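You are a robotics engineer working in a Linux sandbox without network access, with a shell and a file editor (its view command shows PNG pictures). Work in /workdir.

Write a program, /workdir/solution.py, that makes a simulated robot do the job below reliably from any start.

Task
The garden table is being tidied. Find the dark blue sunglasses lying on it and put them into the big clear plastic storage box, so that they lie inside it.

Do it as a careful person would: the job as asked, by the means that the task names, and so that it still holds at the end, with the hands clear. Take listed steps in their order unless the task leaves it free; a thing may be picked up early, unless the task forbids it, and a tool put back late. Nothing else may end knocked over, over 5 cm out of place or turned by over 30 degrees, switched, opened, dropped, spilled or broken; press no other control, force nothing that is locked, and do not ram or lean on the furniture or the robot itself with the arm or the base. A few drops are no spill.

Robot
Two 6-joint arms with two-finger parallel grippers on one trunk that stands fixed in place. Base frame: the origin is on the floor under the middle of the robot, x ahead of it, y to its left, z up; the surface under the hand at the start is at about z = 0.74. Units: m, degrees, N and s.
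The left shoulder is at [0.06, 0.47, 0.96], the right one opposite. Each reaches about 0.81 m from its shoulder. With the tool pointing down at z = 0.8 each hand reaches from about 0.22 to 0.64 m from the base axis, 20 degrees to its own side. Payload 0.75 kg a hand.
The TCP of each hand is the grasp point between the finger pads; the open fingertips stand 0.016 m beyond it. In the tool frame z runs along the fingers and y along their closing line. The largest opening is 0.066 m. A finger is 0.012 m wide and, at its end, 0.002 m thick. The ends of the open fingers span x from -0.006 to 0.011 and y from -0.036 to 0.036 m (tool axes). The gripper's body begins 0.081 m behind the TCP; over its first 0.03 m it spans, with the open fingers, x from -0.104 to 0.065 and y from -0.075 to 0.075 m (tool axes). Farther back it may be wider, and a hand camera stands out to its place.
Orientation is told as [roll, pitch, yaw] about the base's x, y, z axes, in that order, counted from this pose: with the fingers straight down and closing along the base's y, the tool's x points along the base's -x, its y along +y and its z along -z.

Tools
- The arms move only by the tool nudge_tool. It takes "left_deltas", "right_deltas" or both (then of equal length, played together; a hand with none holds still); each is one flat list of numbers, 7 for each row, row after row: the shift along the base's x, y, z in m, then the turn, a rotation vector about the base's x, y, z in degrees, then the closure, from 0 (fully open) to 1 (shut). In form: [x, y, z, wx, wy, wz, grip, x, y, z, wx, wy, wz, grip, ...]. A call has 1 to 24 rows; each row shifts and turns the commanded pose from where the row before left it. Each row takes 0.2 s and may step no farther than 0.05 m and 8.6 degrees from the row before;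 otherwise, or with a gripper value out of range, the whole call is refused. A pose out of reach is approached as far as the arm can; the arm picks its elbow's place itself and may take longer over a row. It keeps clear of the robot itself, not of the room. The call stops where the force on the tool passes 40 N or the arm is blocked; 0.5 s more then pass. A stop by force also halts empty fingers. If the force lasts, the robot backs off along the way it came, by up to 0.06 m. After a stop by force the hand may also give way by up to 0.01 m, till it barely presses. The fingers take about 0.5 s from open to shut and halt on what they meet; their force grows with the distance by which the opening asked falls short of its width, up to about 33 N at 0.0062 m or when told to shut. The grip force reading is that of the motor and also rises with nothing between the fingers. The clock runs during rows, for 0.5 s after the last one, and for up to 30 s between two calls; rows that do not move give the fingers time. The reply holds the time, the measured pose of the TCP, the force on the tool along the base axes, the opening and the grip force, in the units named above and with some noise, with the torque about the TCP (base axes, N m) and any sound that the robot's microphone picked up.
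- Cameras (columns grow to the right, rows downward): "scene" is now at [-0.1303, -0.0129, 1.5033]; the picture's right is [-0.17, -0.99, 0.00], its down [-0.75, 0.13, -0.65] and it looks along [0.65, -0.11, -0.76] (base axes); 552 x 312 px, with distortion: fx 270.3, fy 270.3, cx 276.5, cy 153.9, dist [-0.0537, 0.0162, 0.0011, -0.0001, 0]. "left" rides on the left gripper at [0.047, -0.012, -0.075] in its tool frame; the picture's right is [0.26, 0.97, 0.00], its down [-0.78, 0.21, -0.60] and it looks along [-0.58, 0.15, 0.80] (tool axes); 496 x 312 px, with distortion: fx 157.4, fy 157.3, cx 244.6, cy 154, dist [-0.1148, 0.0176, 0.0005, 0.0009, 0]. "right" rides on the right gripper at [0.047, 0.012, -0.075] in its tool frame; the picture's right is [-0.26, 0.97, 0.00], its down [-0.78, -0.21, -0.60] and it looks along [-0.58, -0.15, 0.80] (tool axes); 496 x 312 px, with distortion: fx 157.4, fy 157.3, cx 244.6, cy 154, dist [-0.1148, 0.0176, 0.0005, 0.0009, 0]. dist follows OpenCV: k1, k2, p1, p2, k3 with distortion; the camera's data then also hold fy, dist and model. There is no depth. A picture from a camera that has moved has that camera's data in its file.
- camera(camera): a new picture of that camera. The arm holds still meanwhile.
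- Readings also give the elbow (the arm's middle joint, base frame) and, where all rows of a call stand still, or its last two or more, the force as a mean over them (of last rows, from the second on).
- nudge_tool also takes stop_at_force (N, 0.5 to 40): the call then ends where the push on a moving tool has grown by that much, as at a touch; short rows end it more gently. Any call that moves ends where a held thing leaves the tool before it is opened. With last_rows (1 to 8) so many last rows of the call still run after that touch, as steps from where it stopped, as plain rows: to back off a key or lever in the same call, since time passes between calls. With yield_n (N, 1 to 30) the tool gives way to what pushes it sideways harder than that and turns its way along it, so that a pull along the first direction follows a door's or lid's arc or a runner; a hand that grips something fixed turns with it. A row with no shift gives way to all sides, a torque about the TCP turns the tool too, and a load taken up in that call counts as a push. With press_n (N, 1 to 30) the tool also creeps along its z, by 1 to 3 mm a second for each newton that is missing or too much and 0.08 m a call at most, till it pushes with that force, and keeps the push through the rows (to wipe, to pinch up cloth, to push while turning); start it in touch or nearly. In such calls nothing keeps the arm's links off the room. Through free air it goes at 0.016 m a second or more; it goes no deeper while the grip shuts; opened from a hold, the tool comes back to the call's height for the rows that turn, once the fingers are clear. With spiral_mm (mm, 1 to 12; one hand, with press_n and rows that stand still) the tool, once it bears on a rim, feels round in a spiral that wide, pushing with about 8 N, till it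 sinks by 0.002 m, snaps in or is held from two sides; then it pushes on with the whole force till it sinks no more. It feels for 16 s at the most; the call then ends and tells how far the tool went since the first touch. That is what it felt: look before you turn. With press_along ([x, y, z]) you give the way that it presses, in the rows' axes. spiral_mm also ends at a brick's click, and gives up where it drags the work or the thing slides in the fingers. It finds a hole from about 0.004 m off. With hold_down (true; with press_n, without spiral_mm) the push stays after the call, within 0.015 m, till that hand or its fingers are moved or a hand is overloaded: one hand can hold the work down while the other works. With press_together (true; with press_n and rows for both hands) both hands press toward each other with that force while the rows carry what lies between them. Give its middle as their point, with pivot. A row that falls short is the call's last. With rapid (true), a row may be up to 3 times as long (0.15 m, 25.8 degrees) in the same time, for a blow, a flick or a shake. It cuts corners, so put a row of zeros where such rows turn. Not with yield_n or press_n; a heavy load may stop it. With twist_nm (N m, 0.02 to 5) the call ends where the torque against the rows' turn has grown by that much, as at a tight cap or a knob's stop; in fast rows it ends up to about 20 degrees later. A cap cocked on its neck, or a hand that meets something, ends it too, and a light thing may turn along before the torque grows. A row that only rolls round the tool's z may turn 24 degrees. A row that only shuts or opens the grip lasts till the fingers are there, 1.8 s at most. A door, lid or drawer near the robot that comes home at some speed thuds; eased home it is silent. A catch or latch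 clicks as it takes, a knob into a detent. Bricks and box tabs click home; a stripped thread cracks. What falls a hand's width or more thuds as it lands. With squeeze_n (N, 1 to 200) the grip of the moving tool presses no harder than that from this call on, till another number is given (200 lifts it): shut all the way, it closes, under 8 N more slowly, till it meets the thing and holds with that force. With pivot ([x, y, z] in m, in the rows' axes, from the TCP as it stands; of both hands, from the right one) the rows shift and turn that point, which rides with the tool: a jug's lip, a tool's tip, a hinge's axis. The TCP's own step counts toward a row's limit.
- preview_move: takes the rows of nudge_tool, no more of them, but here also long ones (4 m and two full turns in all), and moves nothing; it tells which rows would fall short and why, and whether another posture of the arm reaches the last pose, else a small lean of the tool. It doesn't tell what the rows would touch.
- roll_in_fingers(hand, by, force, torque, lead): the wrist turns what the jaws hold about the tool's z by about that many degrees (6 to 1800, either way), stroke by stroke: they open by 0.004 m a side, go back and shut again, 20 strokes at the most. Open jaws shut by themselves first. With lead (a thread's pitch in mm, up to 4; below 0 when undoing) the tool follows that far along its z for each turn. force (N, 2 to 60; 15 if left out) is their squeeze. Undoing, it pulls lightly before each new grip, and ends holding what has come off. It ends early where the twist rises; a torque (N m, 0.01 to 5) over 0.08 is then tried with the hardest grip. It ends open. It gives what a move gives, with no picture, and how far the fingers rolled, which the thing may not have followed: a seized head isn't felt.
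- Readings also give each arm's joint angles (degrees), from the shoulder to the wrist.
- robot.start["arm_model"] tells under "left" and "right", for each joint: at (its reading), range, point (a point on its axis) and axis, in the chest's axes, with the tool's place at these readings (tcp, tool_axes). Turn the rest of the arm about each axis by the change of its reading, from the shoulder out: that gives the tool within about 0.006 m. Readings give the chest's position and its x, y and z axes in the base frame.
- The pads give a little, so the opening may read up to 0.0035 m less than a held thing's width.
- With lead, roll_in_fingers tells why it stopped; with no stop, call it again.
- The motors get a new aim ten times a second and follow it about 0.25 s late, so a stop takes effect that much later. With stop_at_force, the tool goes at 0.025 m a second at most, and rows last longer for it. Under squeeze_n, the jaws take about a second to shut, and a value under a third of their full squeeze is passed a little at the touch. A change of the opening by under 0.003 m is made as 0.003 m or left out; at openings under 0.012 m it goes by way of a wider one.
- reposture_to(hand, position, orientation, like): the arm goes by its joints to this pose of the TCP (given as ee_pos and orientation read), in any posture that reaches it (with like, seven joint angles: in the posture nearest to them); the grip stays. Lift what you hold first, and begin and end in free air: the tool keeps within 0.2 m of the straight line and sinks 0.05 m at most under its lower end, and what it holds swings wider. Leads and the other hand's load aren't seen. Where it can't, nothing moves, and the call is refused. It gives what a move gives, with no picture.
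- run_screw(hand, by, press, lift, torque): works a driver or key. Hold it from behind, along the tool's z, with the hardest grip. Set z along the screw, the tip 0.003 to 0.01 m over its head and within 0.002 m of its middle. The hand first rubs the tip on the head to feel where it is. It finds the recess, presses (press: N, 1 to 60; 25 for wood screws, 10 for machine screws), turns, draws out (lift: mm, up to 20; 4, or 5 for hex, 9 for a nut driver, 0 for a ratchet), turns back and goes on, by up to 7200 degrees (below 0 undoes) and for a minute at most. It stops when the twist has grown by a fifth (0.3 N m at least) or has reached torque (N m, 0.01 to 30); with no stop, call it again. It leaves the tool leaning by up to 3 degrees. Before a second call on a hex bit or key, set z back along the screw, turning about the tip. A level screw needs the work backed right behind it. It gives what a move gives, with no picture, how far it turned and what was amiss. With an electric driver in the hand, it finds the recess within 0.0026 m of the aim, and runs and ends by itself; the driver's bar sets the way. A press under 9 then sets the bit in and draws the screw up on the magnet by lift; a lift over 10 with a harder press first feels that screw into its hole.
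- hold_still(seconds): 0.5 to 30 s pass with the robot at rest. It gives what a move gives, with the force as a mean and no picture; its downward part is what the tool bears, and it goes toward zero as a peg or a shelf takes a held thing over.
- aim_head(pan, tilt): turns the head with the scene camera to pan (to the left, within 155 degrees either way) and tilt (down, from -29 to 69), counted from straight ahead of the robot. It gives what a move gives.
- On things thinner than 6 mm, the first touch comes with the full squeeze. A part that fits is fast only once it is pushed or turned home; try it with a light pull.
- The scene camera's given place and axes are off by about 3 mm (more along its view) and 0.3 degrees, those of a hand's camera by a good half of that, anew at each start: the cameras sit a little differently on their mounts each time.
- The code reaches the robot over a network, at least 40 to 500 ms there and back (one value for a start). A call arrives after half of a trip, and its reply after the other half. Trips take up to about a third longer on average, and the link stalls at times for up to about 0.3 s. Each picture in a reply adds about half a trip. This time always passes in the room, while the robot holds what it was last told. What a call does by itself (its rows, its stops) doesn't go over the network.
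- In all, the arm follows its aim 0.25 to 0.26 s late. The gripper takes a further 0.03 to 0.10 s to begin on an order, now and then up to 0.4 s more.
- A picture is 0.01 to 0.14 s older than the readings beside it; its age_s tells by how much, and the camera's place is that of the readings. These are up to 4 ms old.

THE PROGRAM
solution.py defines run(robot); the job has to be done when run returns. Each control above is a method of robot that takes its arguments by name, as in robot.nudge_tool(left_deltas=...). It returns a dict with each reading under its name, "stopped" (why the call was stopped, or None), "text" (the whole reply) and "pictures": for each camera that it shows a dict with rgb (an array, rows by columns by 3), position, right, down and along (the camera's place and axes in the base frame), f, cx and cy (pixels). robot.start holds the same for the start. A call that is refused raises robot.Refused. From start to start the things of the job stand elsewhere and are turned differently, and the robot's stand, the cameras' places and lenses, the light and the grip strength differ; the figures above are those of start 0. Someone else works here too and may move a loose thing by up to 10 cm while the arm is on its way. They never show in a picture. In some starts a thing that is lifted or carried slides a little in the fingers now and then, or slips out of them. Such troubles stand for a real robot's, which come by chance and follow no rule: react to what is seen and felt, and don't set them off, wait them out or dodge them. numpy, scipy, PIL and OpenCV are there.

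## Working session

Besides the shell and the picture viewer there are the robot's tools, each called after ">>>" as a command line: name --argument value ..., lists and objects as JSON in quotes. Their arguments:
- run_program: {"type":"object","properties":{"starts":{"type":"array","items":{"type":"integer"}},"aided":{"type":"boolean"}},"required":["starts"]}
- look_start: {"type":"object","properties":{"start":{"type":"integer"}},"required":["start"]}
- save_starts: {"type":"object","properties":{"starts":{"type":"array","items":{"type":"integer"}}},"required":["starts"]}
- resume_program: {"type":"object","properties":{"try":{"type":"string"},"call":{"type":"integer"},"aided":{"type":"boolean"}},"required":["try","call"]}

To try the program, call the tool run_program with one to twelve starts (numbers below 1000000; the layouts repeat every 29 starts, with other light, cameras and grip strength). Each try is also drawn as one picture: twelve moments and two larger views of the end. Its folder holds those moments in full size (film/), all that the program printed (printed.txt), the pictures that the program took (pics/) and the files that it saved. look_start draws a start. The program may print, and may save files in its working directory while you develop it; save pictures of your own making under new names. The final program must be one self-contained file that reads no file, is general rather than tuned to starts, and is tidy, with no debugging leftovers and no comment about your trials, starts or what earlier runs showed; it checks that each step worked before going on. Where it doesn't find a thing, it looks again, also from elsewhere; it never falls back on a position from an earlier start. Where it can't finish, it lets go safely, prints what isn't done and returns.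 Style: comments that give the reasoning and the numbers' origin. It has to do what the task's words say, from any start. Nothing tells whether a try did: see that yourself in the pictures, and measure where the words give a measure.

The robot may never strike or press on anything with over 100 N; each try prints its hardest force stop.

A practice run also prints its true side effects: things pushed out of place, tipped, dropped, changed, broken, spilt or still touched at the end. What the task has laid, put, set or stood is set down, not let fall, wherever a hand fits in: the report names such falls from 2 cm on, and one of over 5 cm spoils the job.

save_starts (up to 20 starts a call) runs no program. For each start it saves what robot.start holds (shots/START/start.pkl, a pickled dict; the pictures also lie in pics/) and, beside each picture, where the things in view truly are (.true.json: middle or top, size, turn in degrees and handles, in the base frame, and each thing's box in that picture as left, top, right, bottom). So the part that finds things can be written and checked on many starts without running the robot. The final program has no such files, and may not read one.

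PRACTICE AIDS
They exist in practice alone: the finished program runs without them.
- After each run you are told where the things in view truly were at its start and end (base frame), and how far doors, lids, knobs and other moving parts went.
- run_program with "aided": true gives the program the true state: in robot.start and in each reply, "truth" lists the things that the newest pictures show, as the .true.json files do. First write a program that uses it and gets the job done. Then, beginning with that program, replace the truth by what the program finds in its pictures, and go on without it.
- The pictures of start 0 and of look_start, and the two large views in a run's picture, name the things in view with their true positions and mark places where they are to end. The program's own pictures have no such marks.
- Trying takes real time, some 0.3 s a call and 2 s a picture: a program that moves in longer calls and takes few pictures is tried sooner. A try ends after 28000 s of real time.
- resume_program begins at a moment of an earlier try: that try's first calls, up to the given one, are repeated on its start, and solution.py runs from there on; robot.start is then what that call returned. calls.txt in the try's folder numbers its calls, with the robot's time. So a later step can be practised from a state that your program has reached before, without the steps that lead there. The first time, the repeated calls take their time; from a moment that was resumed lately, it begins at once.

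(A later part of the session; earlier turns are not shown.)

```bash
cd /workdir && sed -n 1,420p dev/core.py
```

```text
"""Put the dark blue sunglasses into the clear storage box.

The head camera finds the box, the bare part of the table and the sunglasses.
A hand then homes in on them with its own camera and grips them across their
folded depth. Reaching the box's floor takes a nearly stretched arm, so if no
arm can serve both places, one arm first sets the sunglasses down on bare
table where the other can take them. After every setback the robot looks again.

A pose is [x, y, z, roll, pitch, yaw] in m and degrees, as the robot reads it.
"""
import itertools
from collections import namedtuple

import cv2
import numpy as np
from scipy import ndimage, optimize, spatial
from scipy.spatial.transform import Rotation

# ---- The things (m) ---------------------------------------------------------
TABLE_Z = 0.74                          # from the task
GLASSES_SIZE = (0.136, 0.047, 0.040)    # folded: length, depth, height
BOX_FLOOR_Z = TABLE_Z + 0.010           # it stands on a mat; plus its own bottom
BOX_RIM_Z = TABLE_Z + 0.156
BOX_RIM = np.array([0.238, 0.160])      # half length and width, over the lip
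BOX_FOOT = np.array([0.205, 0.125])     # the walls taper to this
BOX_LIP = 0.010                         # half the width of the lip

# ---- The robot --------------------------------------------------------------
TRUNK_FRONT_X, TRUNK_TOP_Z = 0.15, 0.92
TRUNK_HIDES_X = 0.24                    # the head sees no table nearer than this
FULL_OPENING = 0.066
# Balls [x, y, z, radius] that cover the open hand, in the tool frame. Inside
# the given bounds it is a cross: rail along y, camera at +x, bracket at -x.
HAND_BALLS = np.array(
    [[0, s * y, z, r] for s in (-1, 1)                              # fingers
     for y, z, r in ((0.034, 0.008, 0.008), (0.042, -0.02, 0.014), (0.05, -0.05, 0.02))]
    + [[x, y, -0.091, 0.022] for x in (-0.02, 0.02) for y in (-0.055, 0, 0.055)]
    + [[0.048, 0, -0.085, 0.02], [-0.082, 0, -0.122, 0.026],        # camera, bracket
       [0, 0, -0.14, 0.04], [0, 0, -0.2, 0.05]]                     # wrist
    + [[x, y, 0, 0.025] for x in (-0.048, 0.048) for y in (-0.02, 0.02)])   # the sunglasses

# ---- The way of working -----------------------------------------------------
SQUEEZE_N = 10          # ample for some 30 g, and gentle on a plastic frame
GRIP_HEIGHT = 0.028     # TCP over the table; the fingertips reach 16 mm lower
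OVER_TEMPLES = 0.014    # from so much higher, they pass 1 cm over the temples
IN_LOOP = 0.024         # this opening puts a finger between front and temples
RELEASE = 0.03          # opened by more than this, that finger would jam there
# Looks on the way down: how far back from the grip, and how far aside the
# sunglasses may turn out to lie. At the last, the fingertips are at their top.
STAGES = ((0.11, 0.03), (0.06, 0.015), (0.03, 0.01))
HIGH = 0.235            # from here, hanging sunglasses clear the rim by 6 cm
LOW_CARRY = 0.055       # the arm sags 2 cm of this; a slip falls only the rest
MIN_GAP = 0.015         # the hand is off its reading by about 1 cm
MIN_REACH = 0.015       # any straighter, the arm's friction reads as a 40 N push
RELAY_COST = 2          # a second grip, against the plans' costs of about 1
ROUNDS = 10             # looks and grips in all, before giving up

Glasses = namedtuple("Glasses", "xy yaw misfit length width")
LEVELS = (0.1, 0.15, 0.22, 0.32)
Plan = namedtuple("Plan", "cost pose")


class Setback(Exception):
    """A step didn't work out; the next round starts from a new look."""


def wrap(angle, period=360.0):
    return (angle + period / 2) % period - period / 2


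def heading(degrees):
    angle = np.radians(degrees)
    return np.stack([np.cos(angle), np.sin(angle)], -1)


def at_height(xy, z):
    return np.concatenate([xy, np.broadcast_to(z, xy.shape[:-1])[..., None]], -1)


def tool_axes(poses):
    """The tool's x, y and z as columns; at zero angles it points down."""
    turn = Rotation.from_euler("xyz", np.reshape(poses[..., 3:], (-1, 3)), degrees=True)
    return (turn.as_matrix() * [-1, 1, -1]).reshape(poses.shape[:-1] + (3, 3))


def backed(poses, distance):
    """The poses drawn back along their fingers."""
    result = np.array(poses, float)
    result[..., :3] -= distance * tool_axes(result)[..., 2]
    return result


def between(start, end, count):
    return np.linspace(start, end, count + 1)[1:]


# =============================================================================
# Seeing
# =============================================================================
def project(picture, points):
    """Pixel (column, row) of base-frame points, with OpenCV's lens model."""
    ray = points - np.asarray(picture["position"])
    depth = ray @ picture["along"]
    u = ray @ picture["right"] / np.maximum(depth, 0.01)
    v = ray @ picture["down"] / np.maximum(depth, 0.01)
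    k1, k2, p1, p2, k3 = picture["dist"]
    r2 = np.minimum(u * u + v * v, 25.0)        # far outside any picture
    gain = 1 + r2 * (k1 + r2 * (k2 + r2 * k3))
    column = (u * gain + 2 * p1 * u * v + p2 * (r2 + 2 * u * u)) * picture["f"] + picture["cx"]
    row = (v * gain + 2 * p2 * u * v + p1 * (r2 + 2 * v * v)) * picture["fy"] + picture["cy"]
    return np.where(depth > 0.01, column, -9.0), row


def sample(picture, image, points, outside=np.nan):
    """The values of a one-channel image where the points show in it."""
    column, row = project(picture, points)
    return ndimage.map_coordinates(image, [row, column], order=1, cval=outside)


def grid(low, high, cell):
    axes = (np.arange(a, b, cell) for a, b in zip(low, high))
    return np.stack(np.meshgrid(*axes, indexing="ij"), -1)


def blur(image, sigma):
    return cv2.GaussianBlur(np.asarray(image, np.float32), (0, 0), sigma)


def disc(radius):
    size = 2 * int(round(radius)) + 1
    return cv2.getStructuringElement(cv2.MORPH_ELLIPSE, (size, size))


def balanced(picture):
    """The picture without its colour cast: the darkest two fifths of any view
    here are the black robot and the black table, which have no hue."""
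    rgb = blur(picture["rgb"], 0.7)
    grey = rgb.mean(2)
    dark = rgb[(grey > np.percentile(grey, 10)) & (grey <= np.percentile(grey, 40))] + 2
    return rgb * np.median(dark[:, 1:2] / dark, axis=0) if len(dark) else rgb


def blue_shapes(xy, blue, cell):
    """The shapes in a top-view mask that have about the sunglasses' size."""
    blue = blue.astype(np.uint8)
    # Specks of under half a cm2 are grain.
    labels = ndimage.label(blue, np.ones((3, 3)))[0]
    blue[np.bincount(labels.ravel())[labels] * cell ** 2 < 0.00005] = 0
    # Highlights break the outline; pieces up to 3 cm apart belong together.
    labels, count = ndimage.label(cv2.dilate(blue, disc(0.015 / cell)))
    for label in range(1, count + 1):
        points = xy[(labels == label) & (blue > 0)]
        if len(points) * cell ** 2 < 0.0012:        # the bars alone cover about 30 cm2
            continue
        centre, (length, width), yaw = cv2.minAreaRect((1000 * points).astype(np.float32))
        if length < width:
            length, width, yaw = width, length, yaw + 90
        length, width = length / 1000, width / 1000
        # A slanting view adds up to their height; a finger may hide an end.
        if 0.095 < length < 0.185 and 0.02 < width < min(0.1, 0.8 * length):
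            misfit = np.hypot((length - GLASSES_SIZE[0]) / 0.01, (width - GLASSES_SIZE[1]) / 0.02)
            yield Glasses(np.array(centre) / 1000, yaw, misfit, length, width)


def find_glasses(picture, low, high, surface_z, cell):
    """What may be the sunglasses between two corners, the best fit first.

    The picture is laid onto the plane of the frame's upper bars, where the
    folded sunglasses are an oblong outline, whichever side they rest on. Close
    up the frame is over 40 % bluer than red or green; from afar its thin bars
    blur down toward the 10 to 20 % of sky shining in the table or the box.
    """
    xy = grid(low, high, cell)
    rgb = balanced(picture)
    other = rgb[..., :2].max(2)
    blueness = sample(picture, (rgb[..., 2] - other) / (other + 15), at_height(xy, surface_z + 0.032), 0.0)
    # Blue that is far wider than the sunglasses is something else, like cloth.
    blueness = cv2.morphologyEx(np.maximum(blueness, 0), cv2.MORPH_TOPHAT, disc(0.04 / cell))
    found = [shape for level in LEVELS for shape in blue_shapes(xy, blueness > level, cell)]
    return sorted(found, key=lambda shape: shape.misfit)


class Box:
    """The box's place; its own axes run along and across it."""

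    def __init__(self, x, y, yaw):
        self.xy, self.yaw = np.array([x, y]), yaw
        self.axes = heading(np.array([yaw, yaw + 90]))

    def own(self, xy):
        return (xy - self.xy) @ self.axes.T

    def outside(self, xy, half):
        """Signed distance out of a centred rectangle with 3 cm round corners."""
        excess = np.abs(self.own(xy)) - half + 0.03
        return np.linalg.norm(np.maximum(excess, 0), axis=-1) + np.minimum(excess.max(-1), 0) - 0.03

    def wall_distance(self, points):
        z = points[..., 2]
        up = np.clip((z - BOX_FLOOR_Z) / (BOX_RIM_Z - BOX_FLOOR_Z), 0, 1)[..., None]
        level = self.outside(points[..., :2], BOX_FOOT + up * (BOX_RIM - BOX_LIP - BOX_FOOT))
        return np.hypot(np.maximum(np.abs(level) - BOX_LIP, 0), np.maximum(z - BOX_RIM_Z, 0))

    def holds(self, xy):
        return self.outside(xy, BOX_FOOT) < 0


def outline_contrast(picture, image, boxes, offset, samples):
    """For boxes [x, y, yaw]: how much brighter the image is just inside their
    outline than outside, -1 to 1. A wall that faces the camera ends the outline
    at its foot, any other at its rim."""
    camera = np.asarray(picture["position"])
    centre, axes = boxes[:, :2], (heading(boxes[:, 2]), heading(boxes[:, 2] + 90))
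    spread = np.linspace(-0.85, 0.85, samples)[:, None, None]       # not the corners
    sides = []
    for axis, sign in itertools.product((0, 1), (-1, 1)):
        normal = sign * axes[axis]
        slope = (BOX_RIM - BOX_FOOT)[axis] / (BOX_RIM_Z - BOX_FLOOR_Z)
        faces = ((camera[:2] - centre) * normal).sum(1) > BOX_RIM[axis] + slope * (camera[2] - BOX_RIM_Z)
        half = np.where(faces[:, None], BOX_FOOT, BOX_RIM)
        edge = centre + normal * half[:, [axis]] + spread * axes[1 - axis] * half[:, [1 - axis]]
        edge = at_height(edge, np.where(faces, BOX_FLOOR_Z, BOX_RIM_Z))
        out = offset * at_height(normal, np.where(faces, -1.0, 1.0))
        step = sample(picture, image, edge - out) - sample(picture, image, edge + out)
        sides.append(np.nan_to_num(np.tanh(step / 0.3)).mean(0))
    return 0.75 * np.mean(sides, 0) + 0.25 * np.min(sides, 0)       # all four count


def find_box(picture, known=None):
    """The box in a head picture, or None. Its milky plastic is both bright and
    bluish, which the mat, the paving and the black table are not. A known
    place is tried as well, for when an arm hides part of the outline."""
    red, _, blue = np.moveaxis(picture["rgb"].astype(np.float32), 2, 0)
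    milky = np.maximum(blue / np.median((blue + 10) / (red + 10)) - 0.75 * red, 0)
    milky = np.minimum(milky / max(np.percentile(milky, 98), 1.0), 1.0)

    def refine(guess, sigma, offset):
        image = blur(milky, sigma)
        simplex = guess + np.vstack([np.zeros(3), np.diag([1, 1, 250]) * offset])
        return optimize.minimize(
            lambda box: -outline_contrast(picture, image, box[None], offset, 24)[0], guess,
            method="Nelder-Mead", options=dict(initial_simplex=simplex, xatol=5e-4, fatol=1e-3))

    places = grid((0.3, -0.6), (1.0, 0.7), 0.025).reshape(-1, 2)    # all in reach
    boxes = np.concatenate([at_height(places, yaw) for yaw in np.arange(0, 180, 7.5)])
    scores = outline_contrast(picture, blur(milky, 2.0), boxes, 0.02, 7)
    guesses = list(boxes[np.argsort(scores)[-3:]]) + ([np.append(known.xy, known.yaw)] if known else [])
    best = min((refine(guess, 1.5, 0.012) for guess in guesses), key=lambda fit: fit.fun)
    # The whole outline scores about 0.8; with one side of the four amiss, 0.45.
    return Box(*refine(best.x, 0.8, 0.005).x) if -best.fun > 0.5 else None


def box_contents(picture, box):
    """A map of what lies on the box's floor, in its own axes: gives a point's
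    distance to the nearest thing. The empty floor is pale; things are not."""
    own = grid(-BOX_FOOT, BOX_FOOT + 0.005, 0.005)
    rgb, points = balanced(picture), at_height(box.xy + own @ box.axes, BOX_FLOOR_Z)
    most = sample(picture, rgb.max(2), points, 0.0)
    least = sample(picture, rgb.min(2), points, 0.0)
    taken = (least < 0.75 * most) | (most < 0.35 * np.median(most))
    tree = spatial.cKDTree(own[ndimage.binary_opening(taken, np.ones((3, 3)))])
    return lambda places: tree.query(places)[0]


def bare_places(picture, xy):
    """Which places of a grid show the black table top."""
    points = at_height(xy, TABLE_Z)
    rgb, grey = blur(picture["rgb"], 1.0) + 10, picture["rgb"].mean(2)
    cool = np.log(rgb[..., 2] / rgb[..., 0])
    cool = sample(picture, cool - np.median(cool), points, -1.0)
    light = np.log(sample(picture, rgb[..., 1], points, 255.0))
    speckle = blur(np.abs(blur(grey, 0.5) - blur(grey, 1.5)), 1.2)
    speckle = np.log(sample(picture, speckle, points, 255.0) + 0.01)
    # Shaded paving is as dark as the table, but speckled and warmer. The
    # weights give these cues a like spread; in them the two lie over 1 apart.
    unlike = ndimage.median_filter(speckle - 0.7 * light - 8 * np.minimum(cool, 0.1), 7)
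    dark = light < np.percentile(light, 12) + 1.0
    return dark & (unlike < np.percentile(unlike[dark], 30) + 0.55)


def best_stretch(positions, votes, cell):
    """The range of positions with the most votes: their sum, its start and end."""
    totals = np.cumsum(np.bincount(1 + ((positions - positions.min()) / cell).astype(int), votes))
    gains = np.triu(totals - totals[:, None])
    first, last = np.unravel_index(np.argmax(gains), gains.shape)
    return gains.max(), positions.min() + first * cell, positions.min() + last * cell


class Table:
    """The bare strip of the table, as the rectangle that best fits a head picture.
    Its own axes run along it and across it, toward the side of the box."""

    def __init__(self, picture, box):
        cell = 0.005
        xy = grid((TRUNK_HIDES_X, -0.8), (0.9, 0.5), cell)
        votes, xy = np.where(bare_places(picture, xy), 1.0, -1.0).ravel(), xy.reshape(-1, 2)
        (_, near, far), yaw = max((best_stretch(xy @ heading(yaw + 90), votes, cell), yaw) for yaw in range(180))
        if box.xy @ heading(yaw + 90) < near:
            near, far, yaw = -far, -near, yaw + 180
        if far - near < GLASSES_SIZE[0]:
            raise Setback("no bare table is in view")
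        self.axes = heading(np.array([yaw, yaw + 90]))
        along, across = (xy @ self.axes.T).T
        strip = (near < across) & (across < far)
        _, start, end = best_stretch(along[strip], votes[strip], cell)
        self.low, self.high = np.array([start, near]), np.array([end, far])

    def places(self, cell):
        return grid(self.low, self.high, cell).reshape(-1, 2) @ self.axes

    def room(self, xy):
        """Distance to the border of the bare table; negative off it."""
        own = xy @ self.axes.T
        return np.minimum(own - self.low, self.high - own).min(-1)

    def crowd(self, xy):
        """How far a place lies beyond the bare strip, among the other things."""
        return xy @ self.axes[1] - self.high[1]


# =============================================================================
# Moving
# =============================================================================
class Arm:
    """One arm: its reach, its bulk, and its commanded and measured pose."""

    def __init__(self, robot, side):
        self.robot, self.side = robot, side
        model = robot.start["arm_model"][side]
        joints = np.array(model["point"])
        self.shoulder = joints[1] + robot.start["chest position"]
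        self.upper = np.linalg.norm(joints[3] - joints[1])
        self.fore = np.linalg.norm(joints[5] - joints[3])
        self.hand = np.linalg.norm(model["tcp"] - joints[5])
        self.max_bend = model["range"][5][1]
        self.closure = 0.0
        self._read(robot.start)
        self.aim = self.pose.copy()

    # ---- geometry, for whole arrays of poses
    def bearing(self, xy):
        return np.degrees(np.arctan2(xy[..., 1] - self.shoulder[1], xy[..., 0] - self.shoulder[0]))

    def unwound(self, poses):
        """The poses with the yaw that the last joint reaches without a full turn."""
        result, bearing = np.array(poses, float), self.bearing(poses)
        result[..., 5] = bearing + wrap(result[..., 5] - bearing)
        return result

    def _links(self, poses):
        """The wrist, its distance from the shoulder, and the forearm's direction."""
        wrist = backed(poses, self.hand)[..., :3]
        line = wrist - self.shoulder
        span = np.linalg.norm(line, axis=-1)
        droop = np.arccos(np.minimum((self.fore ** 2 + span ** 2 - self.upper ** 2) / (2 * self.fore * span), 1))
        rise = np.arcsin(line[..., 2] / span) - droop
        forearm = at_height(heading(self.bearing(wrist)) * np.cos(rise)[..., None], np.sin(rise))
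        return wrist, span, forearm

    def reach(self, poses):
        """Spare reach in m; a degree left in a wrist joint counts as 2 mm."""
        wrist, span, forearm = self._links(poses)
        bend = np.degrees(np.arccos(np.clip((forearm * tool_axes(poses)[..., 2]).sum(-1), -1, 1)))
        twist = np.abs(poses[..., 5] - self.bearing(wrist))
        # The last joint ends at 175 degrees; a lean uses up some of that.
        return np.minimum(self.upper + self.fore - span,
                          0.002 * np.minimum(self.max_bend - bend, 165 - twist))

    def balls(self, poses):
        """Centres and radii of balls that cover the hand and the forearm's end."""
        hand = poses[..., None, :3] + HAND_BALLS[:, :3] @ np.swapaxes(tool_axes(poses), -1, -2)
        wrist, _, forearm = self._links(poses)
        arm = wrist[..., None, :] - np.array([[0.06], [0.12]]) * forearm[..., None, :]
        return np.concatenate([hand, arm], -2), np.append(HAND_BALLS[:, 3], [0.055, 0.045])

    def gap(self, poses, box):
        """The least distance to the box's walls and the robot's trunk."""
        centres, radii = self.balls(poses)
        trunk = np.hypot(np.maximum(centres[..., 0] - TRUNK_FRONT_X, 0),
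                         np.maximum(centres[..., 2] - TRUNK_TOP_Z, 0))
        return (np.minimum(box.wall_distance(centres), trunk) - radii).min(-1)

    def strain(self, poses, box):
        """A cost for tight reach or gaps, infinite where a pose can't be used.
        Beyond 4.5 cm, either is as good as any."""
        reach, gap = self.reach(poses), self.gap(poses, box)
        cost = (np.maximum(0.045 - reach, 0) / 0.015) ** 2 + (np.maximum(0.045 - gap, 0) / 0.012) ** 2
        return np.where((reach > MIN_REACH) & (gap > MIN_GAP), cost, np.inf)

    def visit_strain(self, poses, box):
        """The worst strain on the straight way down to the poses."""
        return np.max([self.strain(backed(poses, back), box) for back in np.linspace(0, HIGH, 6)], 0)

    # ---- motion
    def _read(self, reply):
        self.pose = self.unwound(np.array([*reply[self.side + "_ee_pos"], *reply[self.side + "_orientation"]]))
        self.width = reply[self.side + "_width"]
        self.push = reply[self.side + "_contact_force"][2]

    def _play(self, path, **options):
        """Send the poses as rows, 24 to a call; a stop is a setback."""
        for first in range(0, len(path), 24):
            poses = np.vstack([self.aim, path[first:first + 24]])
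            turns = Rotation.from_euler("xyz", poses[:, 3:], degrees=True)
            rows = np.column_stack([np.diff(poses[:, :3], axis=0),
                                    (turns[1:] * turns[:-1].inv()).as_rotvec(degrees=True),
                                    np.full(len(poses) - 1, self.closure)])
            reply = self.robot.nudge_tool(**{self.side + "_deltas": rows.ravel().tolist()}, **options)
            self._read(reply)
            if reply["stopped"] or "out of reach" in reply["text"]:
                self.aim = self.pose.copy()         # the robot resets its aim so
                raise Setback(reply["stopped"] or f"a pose was out of the {self.side} arm's reach")
            self.aim = poses[-1]

    def move(self, *goals, step=0.04):
        """Go through the goals, by at most this step in each 0.2 s."""
        path = [self.aim[None]]
        for goal in goals:
            change = goal - path[-1][-1]
            # A row may turn 8.6 degrees; slow rows turn less, too.
```

```bash
cd /workdir && sed -n 420,900p dev/core.py; cat dev/tail.py
```

```text
            # A row may turn 8.6 degrees; slow rows turn less, too.
            count = max(np.linalg.norm(change[:3]) / step, np.linalg.norm(change[3:]) / min(7.5, 250 * step))
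            path.append(between(path[-1][-1], goal, int(count) + 1))
        self._play(np.vstack(path[1:]))

    def lower(self, goal):
        """Go on down, slowly, till the reading is the goal; returns by how much
        the hand was held back. The reading trails the aim alike all the way.

        The joints' friction swings the force reading by 10 N and more, which
        hides a light touch. But they give by 2 mm for each newton, which shows.
        """
        self.move(goal + np.append((self.aim - self.pose)[:3], [0, 0, 0]), step=0.01)
        return self.pose[2] - goal[2]

    def set_opening(self, opening):
        """The row lasts till the fingers are there, or hold something."""
        self.closure = max(1 - opening / FULL_OPENING, 0.0)
        self._play(self.aim[None], squeeze_n=SQUEEZE_N)

    def release(self):
        self.set_opening(self.width + RELEASE if self.closure == 1 else (1 - self.closure) * FULL_OPENING)

    def holds_glasses(self):
        """Empty fingers shut to 0; the front leaves 5 mm, crossed temples 3 mm."""
        return self.closure == 1 and self.width > 0.001

    def look(self):
        return self.robot.camera(camera=self.side)["pictures"][self.side]

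    def rise(self):
        """Back out along the fingers to the height where the hand may travel."""
        back = (TABLE_Z + GRIP_HEIGHT + 0.9 * HIGH - self.aim[2]) / -tool_axes(self.aim)[2, 2]
        if back > 0:
            self.move(backed(self.aim, min(back, 0.04)), step=0.012)
            if back > 0.04:
                self.move(backed(self.aim, back - 0.04))

    def park(self):
        """Wait in front of the own shoulder, out of the head camera's view."""
        place = np.array([self.shoulder[0] + 0.22, self.shoulder[1], TABLE_Z + 0.31, 0, 0, 0])
        if np.linalg.norm(self.aim - place) > 0.001:
            self.rise()
            if not self.holds_glasses():
                self.closure = 0.0
            self.move(place)


# =============================================================================
# Planning
# =============================================================================
def grip_poses(arm, xy, yaws, leans, surface_z):
    """Every combination of place, yaw and lean [roll, pitch] as a grip pose.
    A rolled hand grips higher, for the sake of its lower fingertip."""
    xy, yaws, leans = np.atleast_2d(xy), np.atleast_1d(yaws), np.atleast_2d(leans)
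    i, j, k = np.indices((len(xy), len(yaws), len(leans))).reshape(3, -1)
    z = surface_z + GRIP_HEIGHT + IN_LOOP / 2 * np.abs(np.sin(np.radians(leans[k, 0])))
    return arm.unwound(np.column_stack([xy[i], z, leans[k], yaws[j]]))


def footprint(poses):
    """Points round sunglasses gripped at these poses, with the temples to either side."""
    along, across = heading(poses[..., 5]), heading(poses[..., 5] + 90)
    return np.stack([poses[..., :2] + a * GLASSES_SIZE[0] / 2 * along + b * GLASSES_SIZE[1] * across
                     for a in (-1, 0, 1) for b in (-1, 1)], -2)


def cheapest(poses, costs):
    """The plan of least cost; that cost is infinite where there is none."""
    return Plan(costs.min(), poses[np.argmin(costs)]) if len(poses) else Plan(np.inf, None)


def leans_near(lean):
    """Leans within 10 degrees of one: held with that, the sunglasses are then
    still about level. Without one, all that leave the fingers pointing down."""
    leans = np.array(list(itertools.product(range(-15, 16, 5), range(-25, 26, 5))), float)
    return leans if lean is None else leans[np.abs(leans - lean).max(1) <= 10]


def lean_cost(off):
    """A roll tips the sunglasses as the fingers shut or open; a pitch doesn't."""
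    return ((off / [8, 14]) ** 2).sum(-1)


def plan_grip(arm, glasses, box, table, lean=None):
    """The grip across the sunglasses with most room, and nearest to the lean."""
    poses = grip_poses(arm, glasses.xy, [glasses.yaw, glasses.yaw + 180], leans_near(lean), TABLE_Z)
    centres, radii = arm.balls(poses)
    # Beyond the bare table a picture doesn't tell heights; its tall things
    # stand 8 cm and more behind the border.
    inside = (table.crowd(centres[..., :2]) + radii).max(1)
    costs = np.where(inside < 0.07, (np.maximum(inside - 0.04, 0) / 0.02) ** 2, np.inf)
    costs += lean_cost(poses[:, 3:5] - (0 if lean is None else lean))
    return cheapest(poses, costs + arm.visit_strain(poses, box))


def plan_stow(arm, box, contents, lean=None):
    """Where on the box's free floor to put the sunglasses, held with a lean.
    Without one, the hand pitches away from its shoulder as the reach asks."""
    leans = [(0, pitch) for pitch in range(0, -26, -5)] if lean is None else leans_near(lean)
    places = box.xy + grid(-BOX_FOOT + 0.06, BOX_FOOT - 0.055, 0.01).reshape(-1, 2) @ box.axes
    yaws = box.yaw + np.arange(0, 360, 15)
    poses = grip_poses(arm, places, yaws[np.abs(wrap(yaws - arm.bearing(box.xy))) < 50], leans, BOX_FLOOR_Z)
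    poses = poses[arm.reach(poses) > MIN_REACH]
    poses = poses[arm.gap(poses, box) > MIN_GAP] if len(poses) else poses
    if not len(poses):
        return Plan(np.inf, None)
    costs = arm.visit_strain(poses, box) + lean_cost(poses[:, 3:5] - (0 if lean is None else lean))
    costs += (np.maximum(0.035 - contents(box.own(footprint(poses))).min(1), 0) / 0.012) ** 2
    # A stretched arm slips toward its shoulder as it starts to rise; that is
    # harmless along the sunglasses.
    costs += ((poses[:, 5] - arm.bearing(poses)) / 30) ** 2
    return cheapest(poses, costs)


def plan_relay(giver, lean, taker, taker_lean, box, table):
    """The giver's pose that sets the sunglasses on bare table, well away from
    its edges, in the head's view and turned the way the taker wants them."""
    takes = grip_poses(taker, table.places(0.01), np.arange(0, 360, 10), taker_lean, TABLE_Z)
    corners = footprint(takes)
    room = np.minimum(table.room(corners), corners[..., 0] - TRUNK_HIDES_X).min(1)
    fit = (room > 0) & (taker.reach(takes) > MIN_REACH) & (np.abs(takes[:, 5] - taker.bearing(takes)) < 35)
    if not fit.any():
        return Plan(np.inf, None)
    takes = takes[fit]
    costs = taker.visit_strain(takes, box) + (np.maximum(0.045 - room[fit], 0) / 0.02) ** 2
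    gives = np.vstack([takes, takes + [0, 0, 0, 0, 0, 180]])
    gives[:, 2:5] = grip_poses(giver, (0, 0), 0, lean, TABLE_Z)[0, 2:5]
    gives = giver.unwound(gives)
    return cheapest(gives, np.tile(costs, 2) + giver.visit_strain(gives, box))


def plan_carry(arm, start, end, box, table):
    """A point on the low way between two poses that keeps the hand off the box
    and the sunglasses over the table. It may swerve, and may make the turn
    early or late."""
    middle, change = (start + end) / 2, end - start
    aside = heading(np.degrees(np.arctan2(change[1], change[0])) + 90)
    choices = np.array(list(itertools.product(np.linspace(-0.09, 0.09, 7), (-0.5, -0.25, 0, 0.25, 0.5))))
    vias = np.tile(middle, (len(choices), 1))
    vias[:, :2] += choices[:, :1] * aside
    vias[:, 5] += choices[:, 1] * change[5]
    ways = np.array([np.vstack([between(start, via, 10), between(via, end, 10)]) for via in vias])
    sagged = ways - [0, 0, 0.02, 0, 0, 0]
    costs = (arm.strain(sagged, box).mean(1) + ((choices / [0.15, 1.0]) ** 2).sum(1)
             + ((np.maximum(0.07 - table.room(ways[..., :2]), 0) / 0.03) ** 2).mean(1))
    return cheapest(vias, costs)


# =============================================================================
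# The job
# =============================================================================
class Job:
    # Pan and tilt. The first view holds all the table that is in reach.
    HEAD_VIEWS = ((0, 47), (-20, 52), (20, 47))

    def __init__(self, robot):
        self.robot = robot
        self.arms = [Arm(robot, "left"), Arm(robot, "right")]
        self.head = None
        self.box = self.table = self.contents = None
        self.stower = self.stow_pose = None     # the arm that reaches the box, and where
        self.taken_at = None                    # the planned pose of the latest grip
        self.taken_high = 0.0                   # how much higher the hand really was

    # ---- looking
    def head_picture(self, view):
        if view != self.head:
            self.robot.aim_head(pan=view[0], tilt=view[1])
            self.head = view
        return self.robot.camera(camera="scene")["pictures"]["scene"]

    def park(self, but=None):
        for arm in self.arms:
            if arm is not but:
                arm.park()

    def survey(self):
        """Clear the view and map box and table; returns the picture of them."""
        self.park()
        for view in self.HEAD_VIEWS:
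            picture = self.head_picture(view)
            box = find_box(picture)
            if box:
                self.box, self.table = box, Table(picture, box)
                return picture
        raise Setback("the box is not in view")

    def more_views(self):
        """Pictures from elsewhere: by the turned head, then by each hand from
        above, looking ahead and across the strip that the trunk hides."""
        for view in self.HEAD_VIEWS[1:]:
            yield self.head_picture(view)
        for arm in self.arms:
            self.park(but=arm)
            side = np.sign(arm.shoulder[1])
            for yaw in (0, -90 * side):
                # Half a metre from the shoulder, and well above the box's rim.
                arm.move(np.array([0.38, 0.17 * side, BOX_RIM_Z + 0.14, 0, 0, yaw]))
                yield arm.look()

    def on_table(self, glasses):
        """On or by the bare table, and not something seen through the box."""
        return self.table.room(glasses.xy) > -0.12 and not self.box.holds(glasses.xy)

    def in_box(self, glasses):
        """In the box, and not part of what lay there before."""
        return self.box.holds(glasses.xy) and self.contents(self.box.own(glasses.xy)) > 0.03

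    def find_on_table(self, pictures):
        """The sunglasses in the first picture that shows them on the table, or None."""
        for picture in pictures:
            for glasses in find_glasses(picture, (0.12, -0.8), (0.9, 0.5), TABLE_Z, 0.003):
                if self.on_table(glasses):
                    return glasses
        return None

    def look_near(self, arm, xy, surface_z, accept):
        """The likeliest sunglasses in the hand's camera around a place, or None."""
        found = filter(accept, find_glasses(arm.look(), xy - 0.25, xy + 0.25, surface_z, 0.0015))
        return min(found, key=lambda shape: shape.misfit + np.linalg.norm(shape.xy - xy) / 0.05, default=None)

    def seen_in_box(self, pose, back):
        """Look into the box from `back` above a pose: do the sunglasses lie there?"""
        self.stower.move(backed(pose, back), step=0.03)
        glasses = self.look_near(self.stower, pose[:2], BOX_FLOOR_Z, self.in_box)
        print("in box", glasses and (glasses.xy.round(3), round(glasses.misfit, 1)))
        return glasses is not None

    # ---- handling
    def choose_stower(self):
        plan, self.stower = min(((plan_stow(arm, self.box, self.contents), arm) for arm in self.arms),
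                                key=lambda option: option[0].cost)
        if np.isinf(plan.cost):
            raise Setback("no arm reaches the floor of the box")
        self.stow_pose = plan.pose

    def choose(self, glasses):
        """The arm, its grip, and where it is to take the sunglasses: into the
        box (None), or to a pose on the table for the arm that reaches the box."""
        lean = self.stow_pose[3:5]
        direct = plan_grip(self.stower, glasses, self.box, self.table, lean)
        options = [(direct.cost, self.stower, direct.pose, None)]
        for giver in self.arms:
            grip = plan_grip(giver, glasses, self.box, self.table)
            if RELAY_COST + grip.cost < direct.cost:
                relay = plan_relay(giver, grip.pose[3:5], self.stower, lean, self.box, self.table)
                options.append((RELAY_COST + grip.cost + relay.cost, giver, grip.pose, relay.pose))
        print("options", [(round(float(o[0]), 1), o[1].side) for o in options])
        cost, *choice = min(options, key=lambda option: option[0])
        if np.isinf(cost):
            raise Setback("no arm can take the sunglasses where they lie")
        return choice

    def home_in(self, arm, grip):
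        """Go down in stages, each time correcting the grip from the hand's camera.
        Returns the sunglasses as last seen and the grip, or None for the grip if
        they lie too far from where it was planned: someone may have moved them."""
        for back, tolerance in STAGES:
            held = arm.lower(backed(grip, back))
            glasses = self.look_near(arm, grip[:2], TABLE_Z, self.on_table)
            if glasses is None:
                raise Setback("the sunglasses are not under the hand")
            shift, turn = glasses.xy - grip[:2], wrap(glasses.yaw - grip[5], 180)
            along, across = heading(grip[5] + np.array([0, 90])) @ shift
            print(f"s{back} h{1000*held:.0f} al{1000*along:.0f} ac{1000*across:.0f} t{turn:.0f} {1000*glasses.length:.0f}x{1000*glasses.width:.0f}", end="; ")
            grip = grip + [*shift, 0, 0, 0, turn]
            if (abs(along) > 0.03 or abs(across) > tolerance or abs(turn) > 20
                    or arm.reach(grip) < MIN_REACH / 2 or arm.gap(grip, self.box) < MIN_GAP / 2):
                return glasses, None
        return glasses, grip

    def pick(self, glasses):
        """Grip the sunglasses; returns the arm and the relay pose or None."""
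        for _ in range(3):
            arm, grip, relay = self.choose(glasses)
            self.park(but=arm)
            arm.rise()
            arm.move(backed(grip, HIGH), backed(grip, STAGES[0][0] + 0.03))
            glasses, grip = self.home_in(arm, grip)
            if grip is not None:
                break
        else:
            raise Setback("the sunglasses keep changing place")
        self.grip(arm, grip)
        return arm, relay

    def grip(self, arm, pose):
        """Pinch the front. The temples cross only 1 cm over the table, too low to
        hold by; so the fingers first close in above them, which slides the front
        toward the middle, and then go down on both sides of it. Sunglasses that
        have tipped over stop the fingers earlier, and are gripped as they are."""
        held = arm.lower(backed(pose, OVER_TEMPLES))
        if held > 0.009:
            raise Setback("a finger met something on the way down")
        arm.set_opening(IN_LOOP)
        print(f"over h{1000*held:.0f} w{arm.width}", end=" ")
        arm.look()
        if arm.width < IN_LOOP + 0.003:
            held = arm.lower(pose)
        arm.set_opening(0.0)
        self.taken_at, self.taken_high = pose, arm.pose[2] - pose[2]
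        print(f"grip h{1000*held:.0f} {1000*self.taken_high:.0f} w{arm.width}")
        arm.look()
        if not arm.holds_glasses():
            raise Setback("the fingers didn't shut on the sunglasses")

    def carry(self, arm, *goals, step):
        arm.move(*goals, step=step)
        if not arm.holds_glasses():
            raise Setback("the sunglasses slipped out of the fingers")

    def set_down(self, arm, pose):
        """Lower the sunglasses until they bear on something, and let go."""
        pose = pose + [0, 0, self.taken_high, 0, 0, 0]
        self.carry(arm, backed(pose, 0.035), step=0.015)
        push, lag = arm.push, arm.pose[2] - arm.aim[2]
        arm.lower(backed(pose, 0.009))
        # They touch within 1 cm of the expected height. In free air the lag
        # wavers by 3 mm and the push by 3.5 N; in touch a step adds 4 mm and 6 N.
        print("set", end=" ")
        for _ in range(8):
            print(f"{1000*(arm.pose[2]-pose[2]):.1f}/h{1000*(arm.pose[2] - arm.aim[2] - lag):.1f}/F{arm.push - push:.1f}", end=" ")
            if arm.pose[2] - arm.aim[2] - lag > 0.005 or arm.push - push > 5.5:
                break
            arm.move(backed(arm.aim, -0.004))
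        else:
            raise Setback("nothing bears the sunglasses")
        print("w", arm.width)
        arm.look()
        arm.move(backed(arm.aim, 0.005))        # take the push off
        arm.release()
        arm.move(backed(arm.aim, 0.06), step=0.012)

    def relay(self, arm, pose):
        """Take the sunglasses to the pose, low over the table if there is a way."""
        up = np.array([0, 0, LOW_CARRY, 0, 0, 0])
        via = plan_carry(arm, arm.aim + up, pose + up, self.box, self.table)
        self.carry(arm, arm.aim + up, step=0.015)
        if np.isfinite(via.cost):
            self.carry(arm, via.pose, pose + up, step=0.025)
        else:
            self.lift_over(arm, pose)
        self.set_down(arm, pose)

    def lift_over(self, arm, pose):
        arm.rise()
        self.carry(arm, backed(pose, HIGH), step=0.03)

    def stow(self, arm):
        """Set the held sunglasses down in the box; True if they are seen there."""
        for _ in range(3):
            plan = plan_stow(arm, self.box, self.contents, self.taken_at[3:5])
            if np.isinf(plan.cost):
                raise Setback("held like this, the sunglasses don't go into the box")
            self.lift_over(arm, plan.pose)
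            # Someone may have moved the box meanwhile. Two fits differ by 6 mm.
            box = find_box(self.head_picture(self.head), self.box) or self.box
            print("box", (1000 * (box.xy - self.box.xy)).round(), round(box.yaw - self.box.yaw, 1), box is self.box)
            if np.linalg.norm(box.xy - self.box.xy) < 0.015 and abs(wrap(box.yaw - self.box.yaw, 180)) < 5:
                break
            self.box = box
        else:
            raise Setback("the box keeps changing place")
        arm.look()
        self.carry(arm, backed(plan.pose, 0.1), step=0.02)
        self.set_down(arm, plan.pose)
        return self.seen_in_box(plan.pose, 0.13)

    def empty_hands(self):
        """Open the hands; what one still holds first goes back where it lay."""
        for arm in self.arms:
            if arm.closure == 1:
                arm.set_opening(0.0)        # after a slip the fingers need time to shut
            if arm.holds_glasses():
                self.lift_over(arm, self.taken_at)
                self.set_down(arm, self.taken_at)
            elif arm.closure:
                arm.release()

    def round(self):
        """Look, and take the next step; True once the sunglasses lie in the box."""
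        self.empty_hands()
        picture = self.survey()
        glasses = self.find_on_table([picture])
        # If they have been in a hand, they may lie in the box already.
        if glasses is None and self.taken_at is not None and self.seen_in_box(self.stow_pose, HIGH):
            return True
        glasses = glasses or self.find_on_table(self.more_views())
        if glasses is None:
            raise Setback("the sunglasses are not in view")
        self.contents = box_contents(picture, self.box)
        self.choose_stower()
        arm, relay = self.pick(glasses)
        if relay is None:
            return self.stow(arm)
        self.relay(arm, relay)
        return False

    def attempt(self, step):
        """Run a step; None after a setback."""
        try:
            return step()
        except (Setback, self.robot.Refused) as trouble:
            print("Setback:", trouble)
            return None

    def run(self):
        done = any(self.attempt(self.round) for _ in range(ROUNDS))
        self.attempt(self.empty_hands)
        self.attempt(self.park)
        print("The sunglasses lie in the box." if done else "Not done: the sunglasses were not seen to lie in the box.")


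def run(robot):
    Job(robot).run()


# ---- practice logging
import pickle
_run = run
class _Spy:
    def __init__(s, r):
        s._r = r; s.start = r.start; s.Refused = r.Refused; s.log = []
    def __getattr__(s, name):
        f = getattr(s._r, name)
        def g(**kw):
            out = f(**kw)
            s.log.append((name, kw, out))
            return out
        return g
def run(robot):
    spy = _Spy(robot)
    try:
        _run(spy)
    finally:
        pickle.dump((robot.start, spy.log), open('log.pkl', 'wb'))
```

```bash
cd /workdir && ls runs | tail -12; cat dev/rep.py; cat dev/v2.py; cat dev/common.py; cat runs/012_start30/printed.txt; cat runs/012_start35/printed.txt
```

```text
009_start38
009_start39
009_start40
009_start66
010_start3
011_start12
012_start30
012_start35
012_start39
012_start41
012_start42
012_start43
import sys
from common import *
def rep(d,moves=True):
    start,log=pickle.load(open(d+'/log.pkl','rb'))
    for i,(n,kw,r) in enumerate(log,1):
        if n=='camera':
            g=[t for t in r.get('truth',[]) if t['name']=='sunglasses']
            print(i,'   cam',kw['camera'],*[(t['centre'],t['yaw'],t['tilt'],t['foot_top_z']) for t in g])
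        elif n=='nudge_tool' and moves:
            h='left' if 'left_deltas' in kw else 'right'
            print(i,r['time'],h[0],len(kw[h+'_deltas'])//7,r[h+'_ee_pos'],r[h+'_orientation'],'F',r[h+'_contact_force'],'w',r[h+'_width'],r[h+'_grip_force'],(r['stopped'] or '')[:110],r['text'].split('head pan, tilt')[1].split('\n',1)[1:] if not r['stopped'] else '')
if __name__=='__main__': rep('/workdir/runs/'+sys.argv[1],len(sys.argv)<3)
from common import *
import core as K, sys
# usage: run:call ...
ims=[]
for a in sys.argv[1:]:
    d,i=a.split(':'); start,log=pickle.load(open(f'../runs/{d}/log.pkl','rb'))
    p=list(log[int(i)-1][2]['pictures'].values())[0]
    rgb=K.balanced(p); other=rgb[...,:2].max(2); b=(rgb[...,2]-other)/(other+15)
    im=gam(p['rgb']); cv2.putText(im,a,(5,20),0,0.6,(255,255,0),2); ims.append(im)
    ims.append(cv2.applyColorMap(np.clip(b/.5*255,0,255).astype('u1'),cv2.COLORMAP_JET)[...,::-1])
save('../view/a.png',montage(ims,4))
import pickle, json, numpy as np, cv2
def load(s):
    d=pickle.load(open(f'/workdir/shots/{s}/start.pkl','rb'))
    tr={}
    for c in ('scene','left','right'):
        for t in json.load(open(f'/workdir/shots/{s}/pics/000_{c}.true.json'))['things']:
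            tr.setdefault(t['name'],t)
    return d,tr
def montage(ims,cols):
    h=max(i.shape[0] for i in ims); w=max(i.shape[1] for i in ims)
    rows=(len(ims)+cols-1)//cols
    M=np.zeros((rows*h,cols*w,3),np.uint8)
    for k,i in enumerate(ims):
        if i.ndim==2: i=np.dstack([i]*3)
        M[k//cols*h:k//cols*h+i.shape[0],k%cols*w:k%cols*w+i.shape[1]]=i
    return M
def save(p,rgb): cv2.imwrite(p,np.ascontiguousarray(rgb[...,::-1]))
def rd(p): return cv2.imread(p)[...,::-1].copy()
def up(i,f=2): return cv2.resize(i,None,fx=f,fy=f,interpolation=cv2.INTER_CUBIC)
def gam(i,g=0.6): return (255*(i/255.)**g).astype('u1')
import glob,re
def scenes():
    out=[]
    for d in sorted(glob.glob('/workdir/runs/00[56]_start*'),key=lambda s:int(s.split('start')[-1])):
        for k,(tag,c,r) in enumerate(pickle.load(open(d+'/log.pkl','rb'))):
            out.append((int(d.split('start')[-1]),k,r['pictures'][c],{t['name']:t for t in r['truth']}))
    return out
def project(p,P):
    P=np.asarray(P,float)-p['position']
    a=P@p['along']; u=P@p['right']/a; v=P@p['down']/a
    k1,k2,p1,p2,k3=p['dist']; r2=u*u+v*v; g=1+k1*r2+k2*r2*r2
    U=(u*g+2*p1*u*v+p2*(r2+2*u*u))*p['f']+p['cx']; V=(v*g+p1*(r2+2*v*v)+2*p2*u*v)*p['fy']+p['cy']
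    U=np.where(a<0.01,-99,U)
    return np.stack([U,V],-1)
def ortho(p,z,x0=0.15,x1=1.1,y0=-0.7,y1=0.6,res=0.003,img=None):
    xs=np.arange(x1,x0,-res); ys=np.arange(y1,y0,-res)
    X,Y=np.meshgrid(xs,ys,indexing='ij')
    uv=project(p,np.stack([X,Y,np.full_like(X,z)],-1)).astype('f4')
    return cv2.remap(p['rgb'] if img is None else img,uv[...,0],uv[...,1],cv2.INTER_LINEAR)
options [(inf, 'left'), (2.2, 'right')]
s0.11 h1 al-0 ac-7 t-3 137x47; Setback: the sunglasses are not under the hand
options [(inf, 'left'), (2.4, 'right')]
s0.11 h-1 al-2 ac-6 t-5 136x48; s0.06 h-3 al3 ac1 t0 137x46; s0.03 h3 al0 ac1 t0 136x45; over h-2 w0.0241 grip h0 -0 w0.0045
set 7.2/h-1.8/F0.0 2.9/h-2.1/F0.5 1.0/h0.0/F2.3 -0.7/h2.3/F5.7 w 0.0045
options [(0.1, 'left')]
s0.11 h-1 al8 ac-3 t-4 145x43; s0.06 h-0 al0 ac-2 t-0 141x42; s0.03 h-0 al-1 ac-2 t-0 135x39; over h0 w0.0241 grip h-1 -0 w0.0056
box [1. 0.] 0.4 False
set 8.6/h0.1/F-1.6 6.0/h1.3/F-0.8 1.9/h1.0/F-0.8 -0.4/h2.4/F0.1 -2.5/h4.1/F0.7 -3.1/h7.2/F3.2 w 0.0056
in box None
in box None
Setback: the sunglasses are not in view
in box (array([0.639, 0.188]), np.float64(0.6))
The sunglasses lie in the box.
options [(inf, 'left'), (2.3, 'right')]
s0.11 h-2 al-21 ac-7 t-8 138x46; s0.06 h-4 al-0 ac0 t1 136x45; s0.03 h-3 al-0 ac0 t1 136x44; over h4 w0.0248 grip h6 3 w0.0056
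set 17.7/h8.7/F4.1 w 0.0053
options [(0.0, 'left')]
s0.11 h-1 al-6 ac12 t6 127x46; s0.06 h-2 al1 ac2 t-1 126x46; s0.03 h-2 al2 ac3 t2 126x43; over h-1 w0.0241 grip h-1 0 w0.0063
box [-2. -1.] -0.2 False
set 9.3/h0.6/F0.6 9.1/h4.3/F3.5 8.8/h7.8/F3.2 w 0.0028
in box (array([0.607, 0.175]), np.float64(1.4))
The sunglasses lie in the box.
```

```bash
cd /workdir && python dev/rep.py 012_start30 x | head -80
```

```text
4    cam scene ([0.425, -0.126, 0.76], 151.0, 1, [0.739, 0.78])
7    cam right ([0.425, -0.126, 0.76], 151.0, 1, [0.739, 0.78])
9    cam right ([0.49, -0.198, 0.76], 149.0, 1, [0.739, 0.78])
13    cam scene ([0.49, -0.198, 0.76], 149.0, 1, [0.739, 0.78])
16    cam right ([0.49, -0.198, 0.76], 149.0, 1, [0.739, 0.78])
18    cam right ([0.49, -0.198, 0.76], 149.0, 1, [0.739, 0.78])
20    cam right ([0.49, -0.198, 0.76], 149.0, 1, [0.739, 0.78])
23    cam right ([0.486, -0.205, 0.76], 149.0, 1, [0.739, 0.78])
26    cam right ([0.483, -0.215, 0.762], 150.0, 6, [0.74, 0.785])
35    cam right ([0.385, -0.058, 0.76], -48.0, 1, [0.739, 0.78])
43    cam scene ([0.385, -0.058, 0.76], -48.0, 1, [0.739, 0.78])
46    cam left ([0.385, -0.058, 0.76], -48.0, 1, [0.739, 0.78])
48    cam left ([0.385, -0.058, 0.76], -48.0, 1, [0.739, 0.78])
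50    cam left ([0.385, -0.058, 0.76], -48.0, 1, [0.739, 0.78])
53    cam left ([0.387, -0.056, 0.76], -49.0, 1, [0.739, 0.78])
56    cam left ([0.393, -0.05, 0.76], -46.0, 2, [0.739, 0.781])
60    cam scene ([0.566, 0.242, 0.989], -34.0, 4, [0.965, 1.013])
61    cam left ([0.566, 0.242, 0.989], -34.0, 4, [0.965, 1.013])
70    cam left ([0.64, 0.189, 0.77], -33.0, 2, [0.749, 0.791])
75    cam left ([0.639, 0.189, 0.77], -33.0, 1, [0.749, 0.79])
80    cam scene ([0.639, 0.189, 0.77], -33.0, 1, [0.749, 0.79])
82    cam left ([0.639, 0.189, 0.77], -33.0, 1, [0.749, 0.79])
84    cam scene ([0.639, 0.189, 0.77], -33.0, 1, [0.749, 0.79])
86    cam scene ([0.639, 0.189, 0.77], -33.0, 1, [0.749, 0.79])
88    cam left ([0.639, 0.189, 0.77], -33.0, 1, [0.749, 0.79])
90    cam left ([0.639, 0.189, 0.77], -33.0, 1, [0.749, 0.79])
93    cam right ([0.639, 0.189, 0.77], -33.0, 1, [0.749, 0.79])
95    cam right ([0.639, 0.189, 0.77], -33.0, 1, [0.749, 0.79])
98    cam scene ([0.639, 0.189, 0.77], -33.0, 1, [0.749, 0.79])
100    cam left ([0.639, 0.189, 0.77], -33.0, 1, [0.749, 0.79])
```

```bash
cd /workdir/dev && python v2.py 012_start30:9 012_start30:75 012_start30:82 012_start30:100 012_start30:80 012_start30:4
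```

```text
(no output)
```

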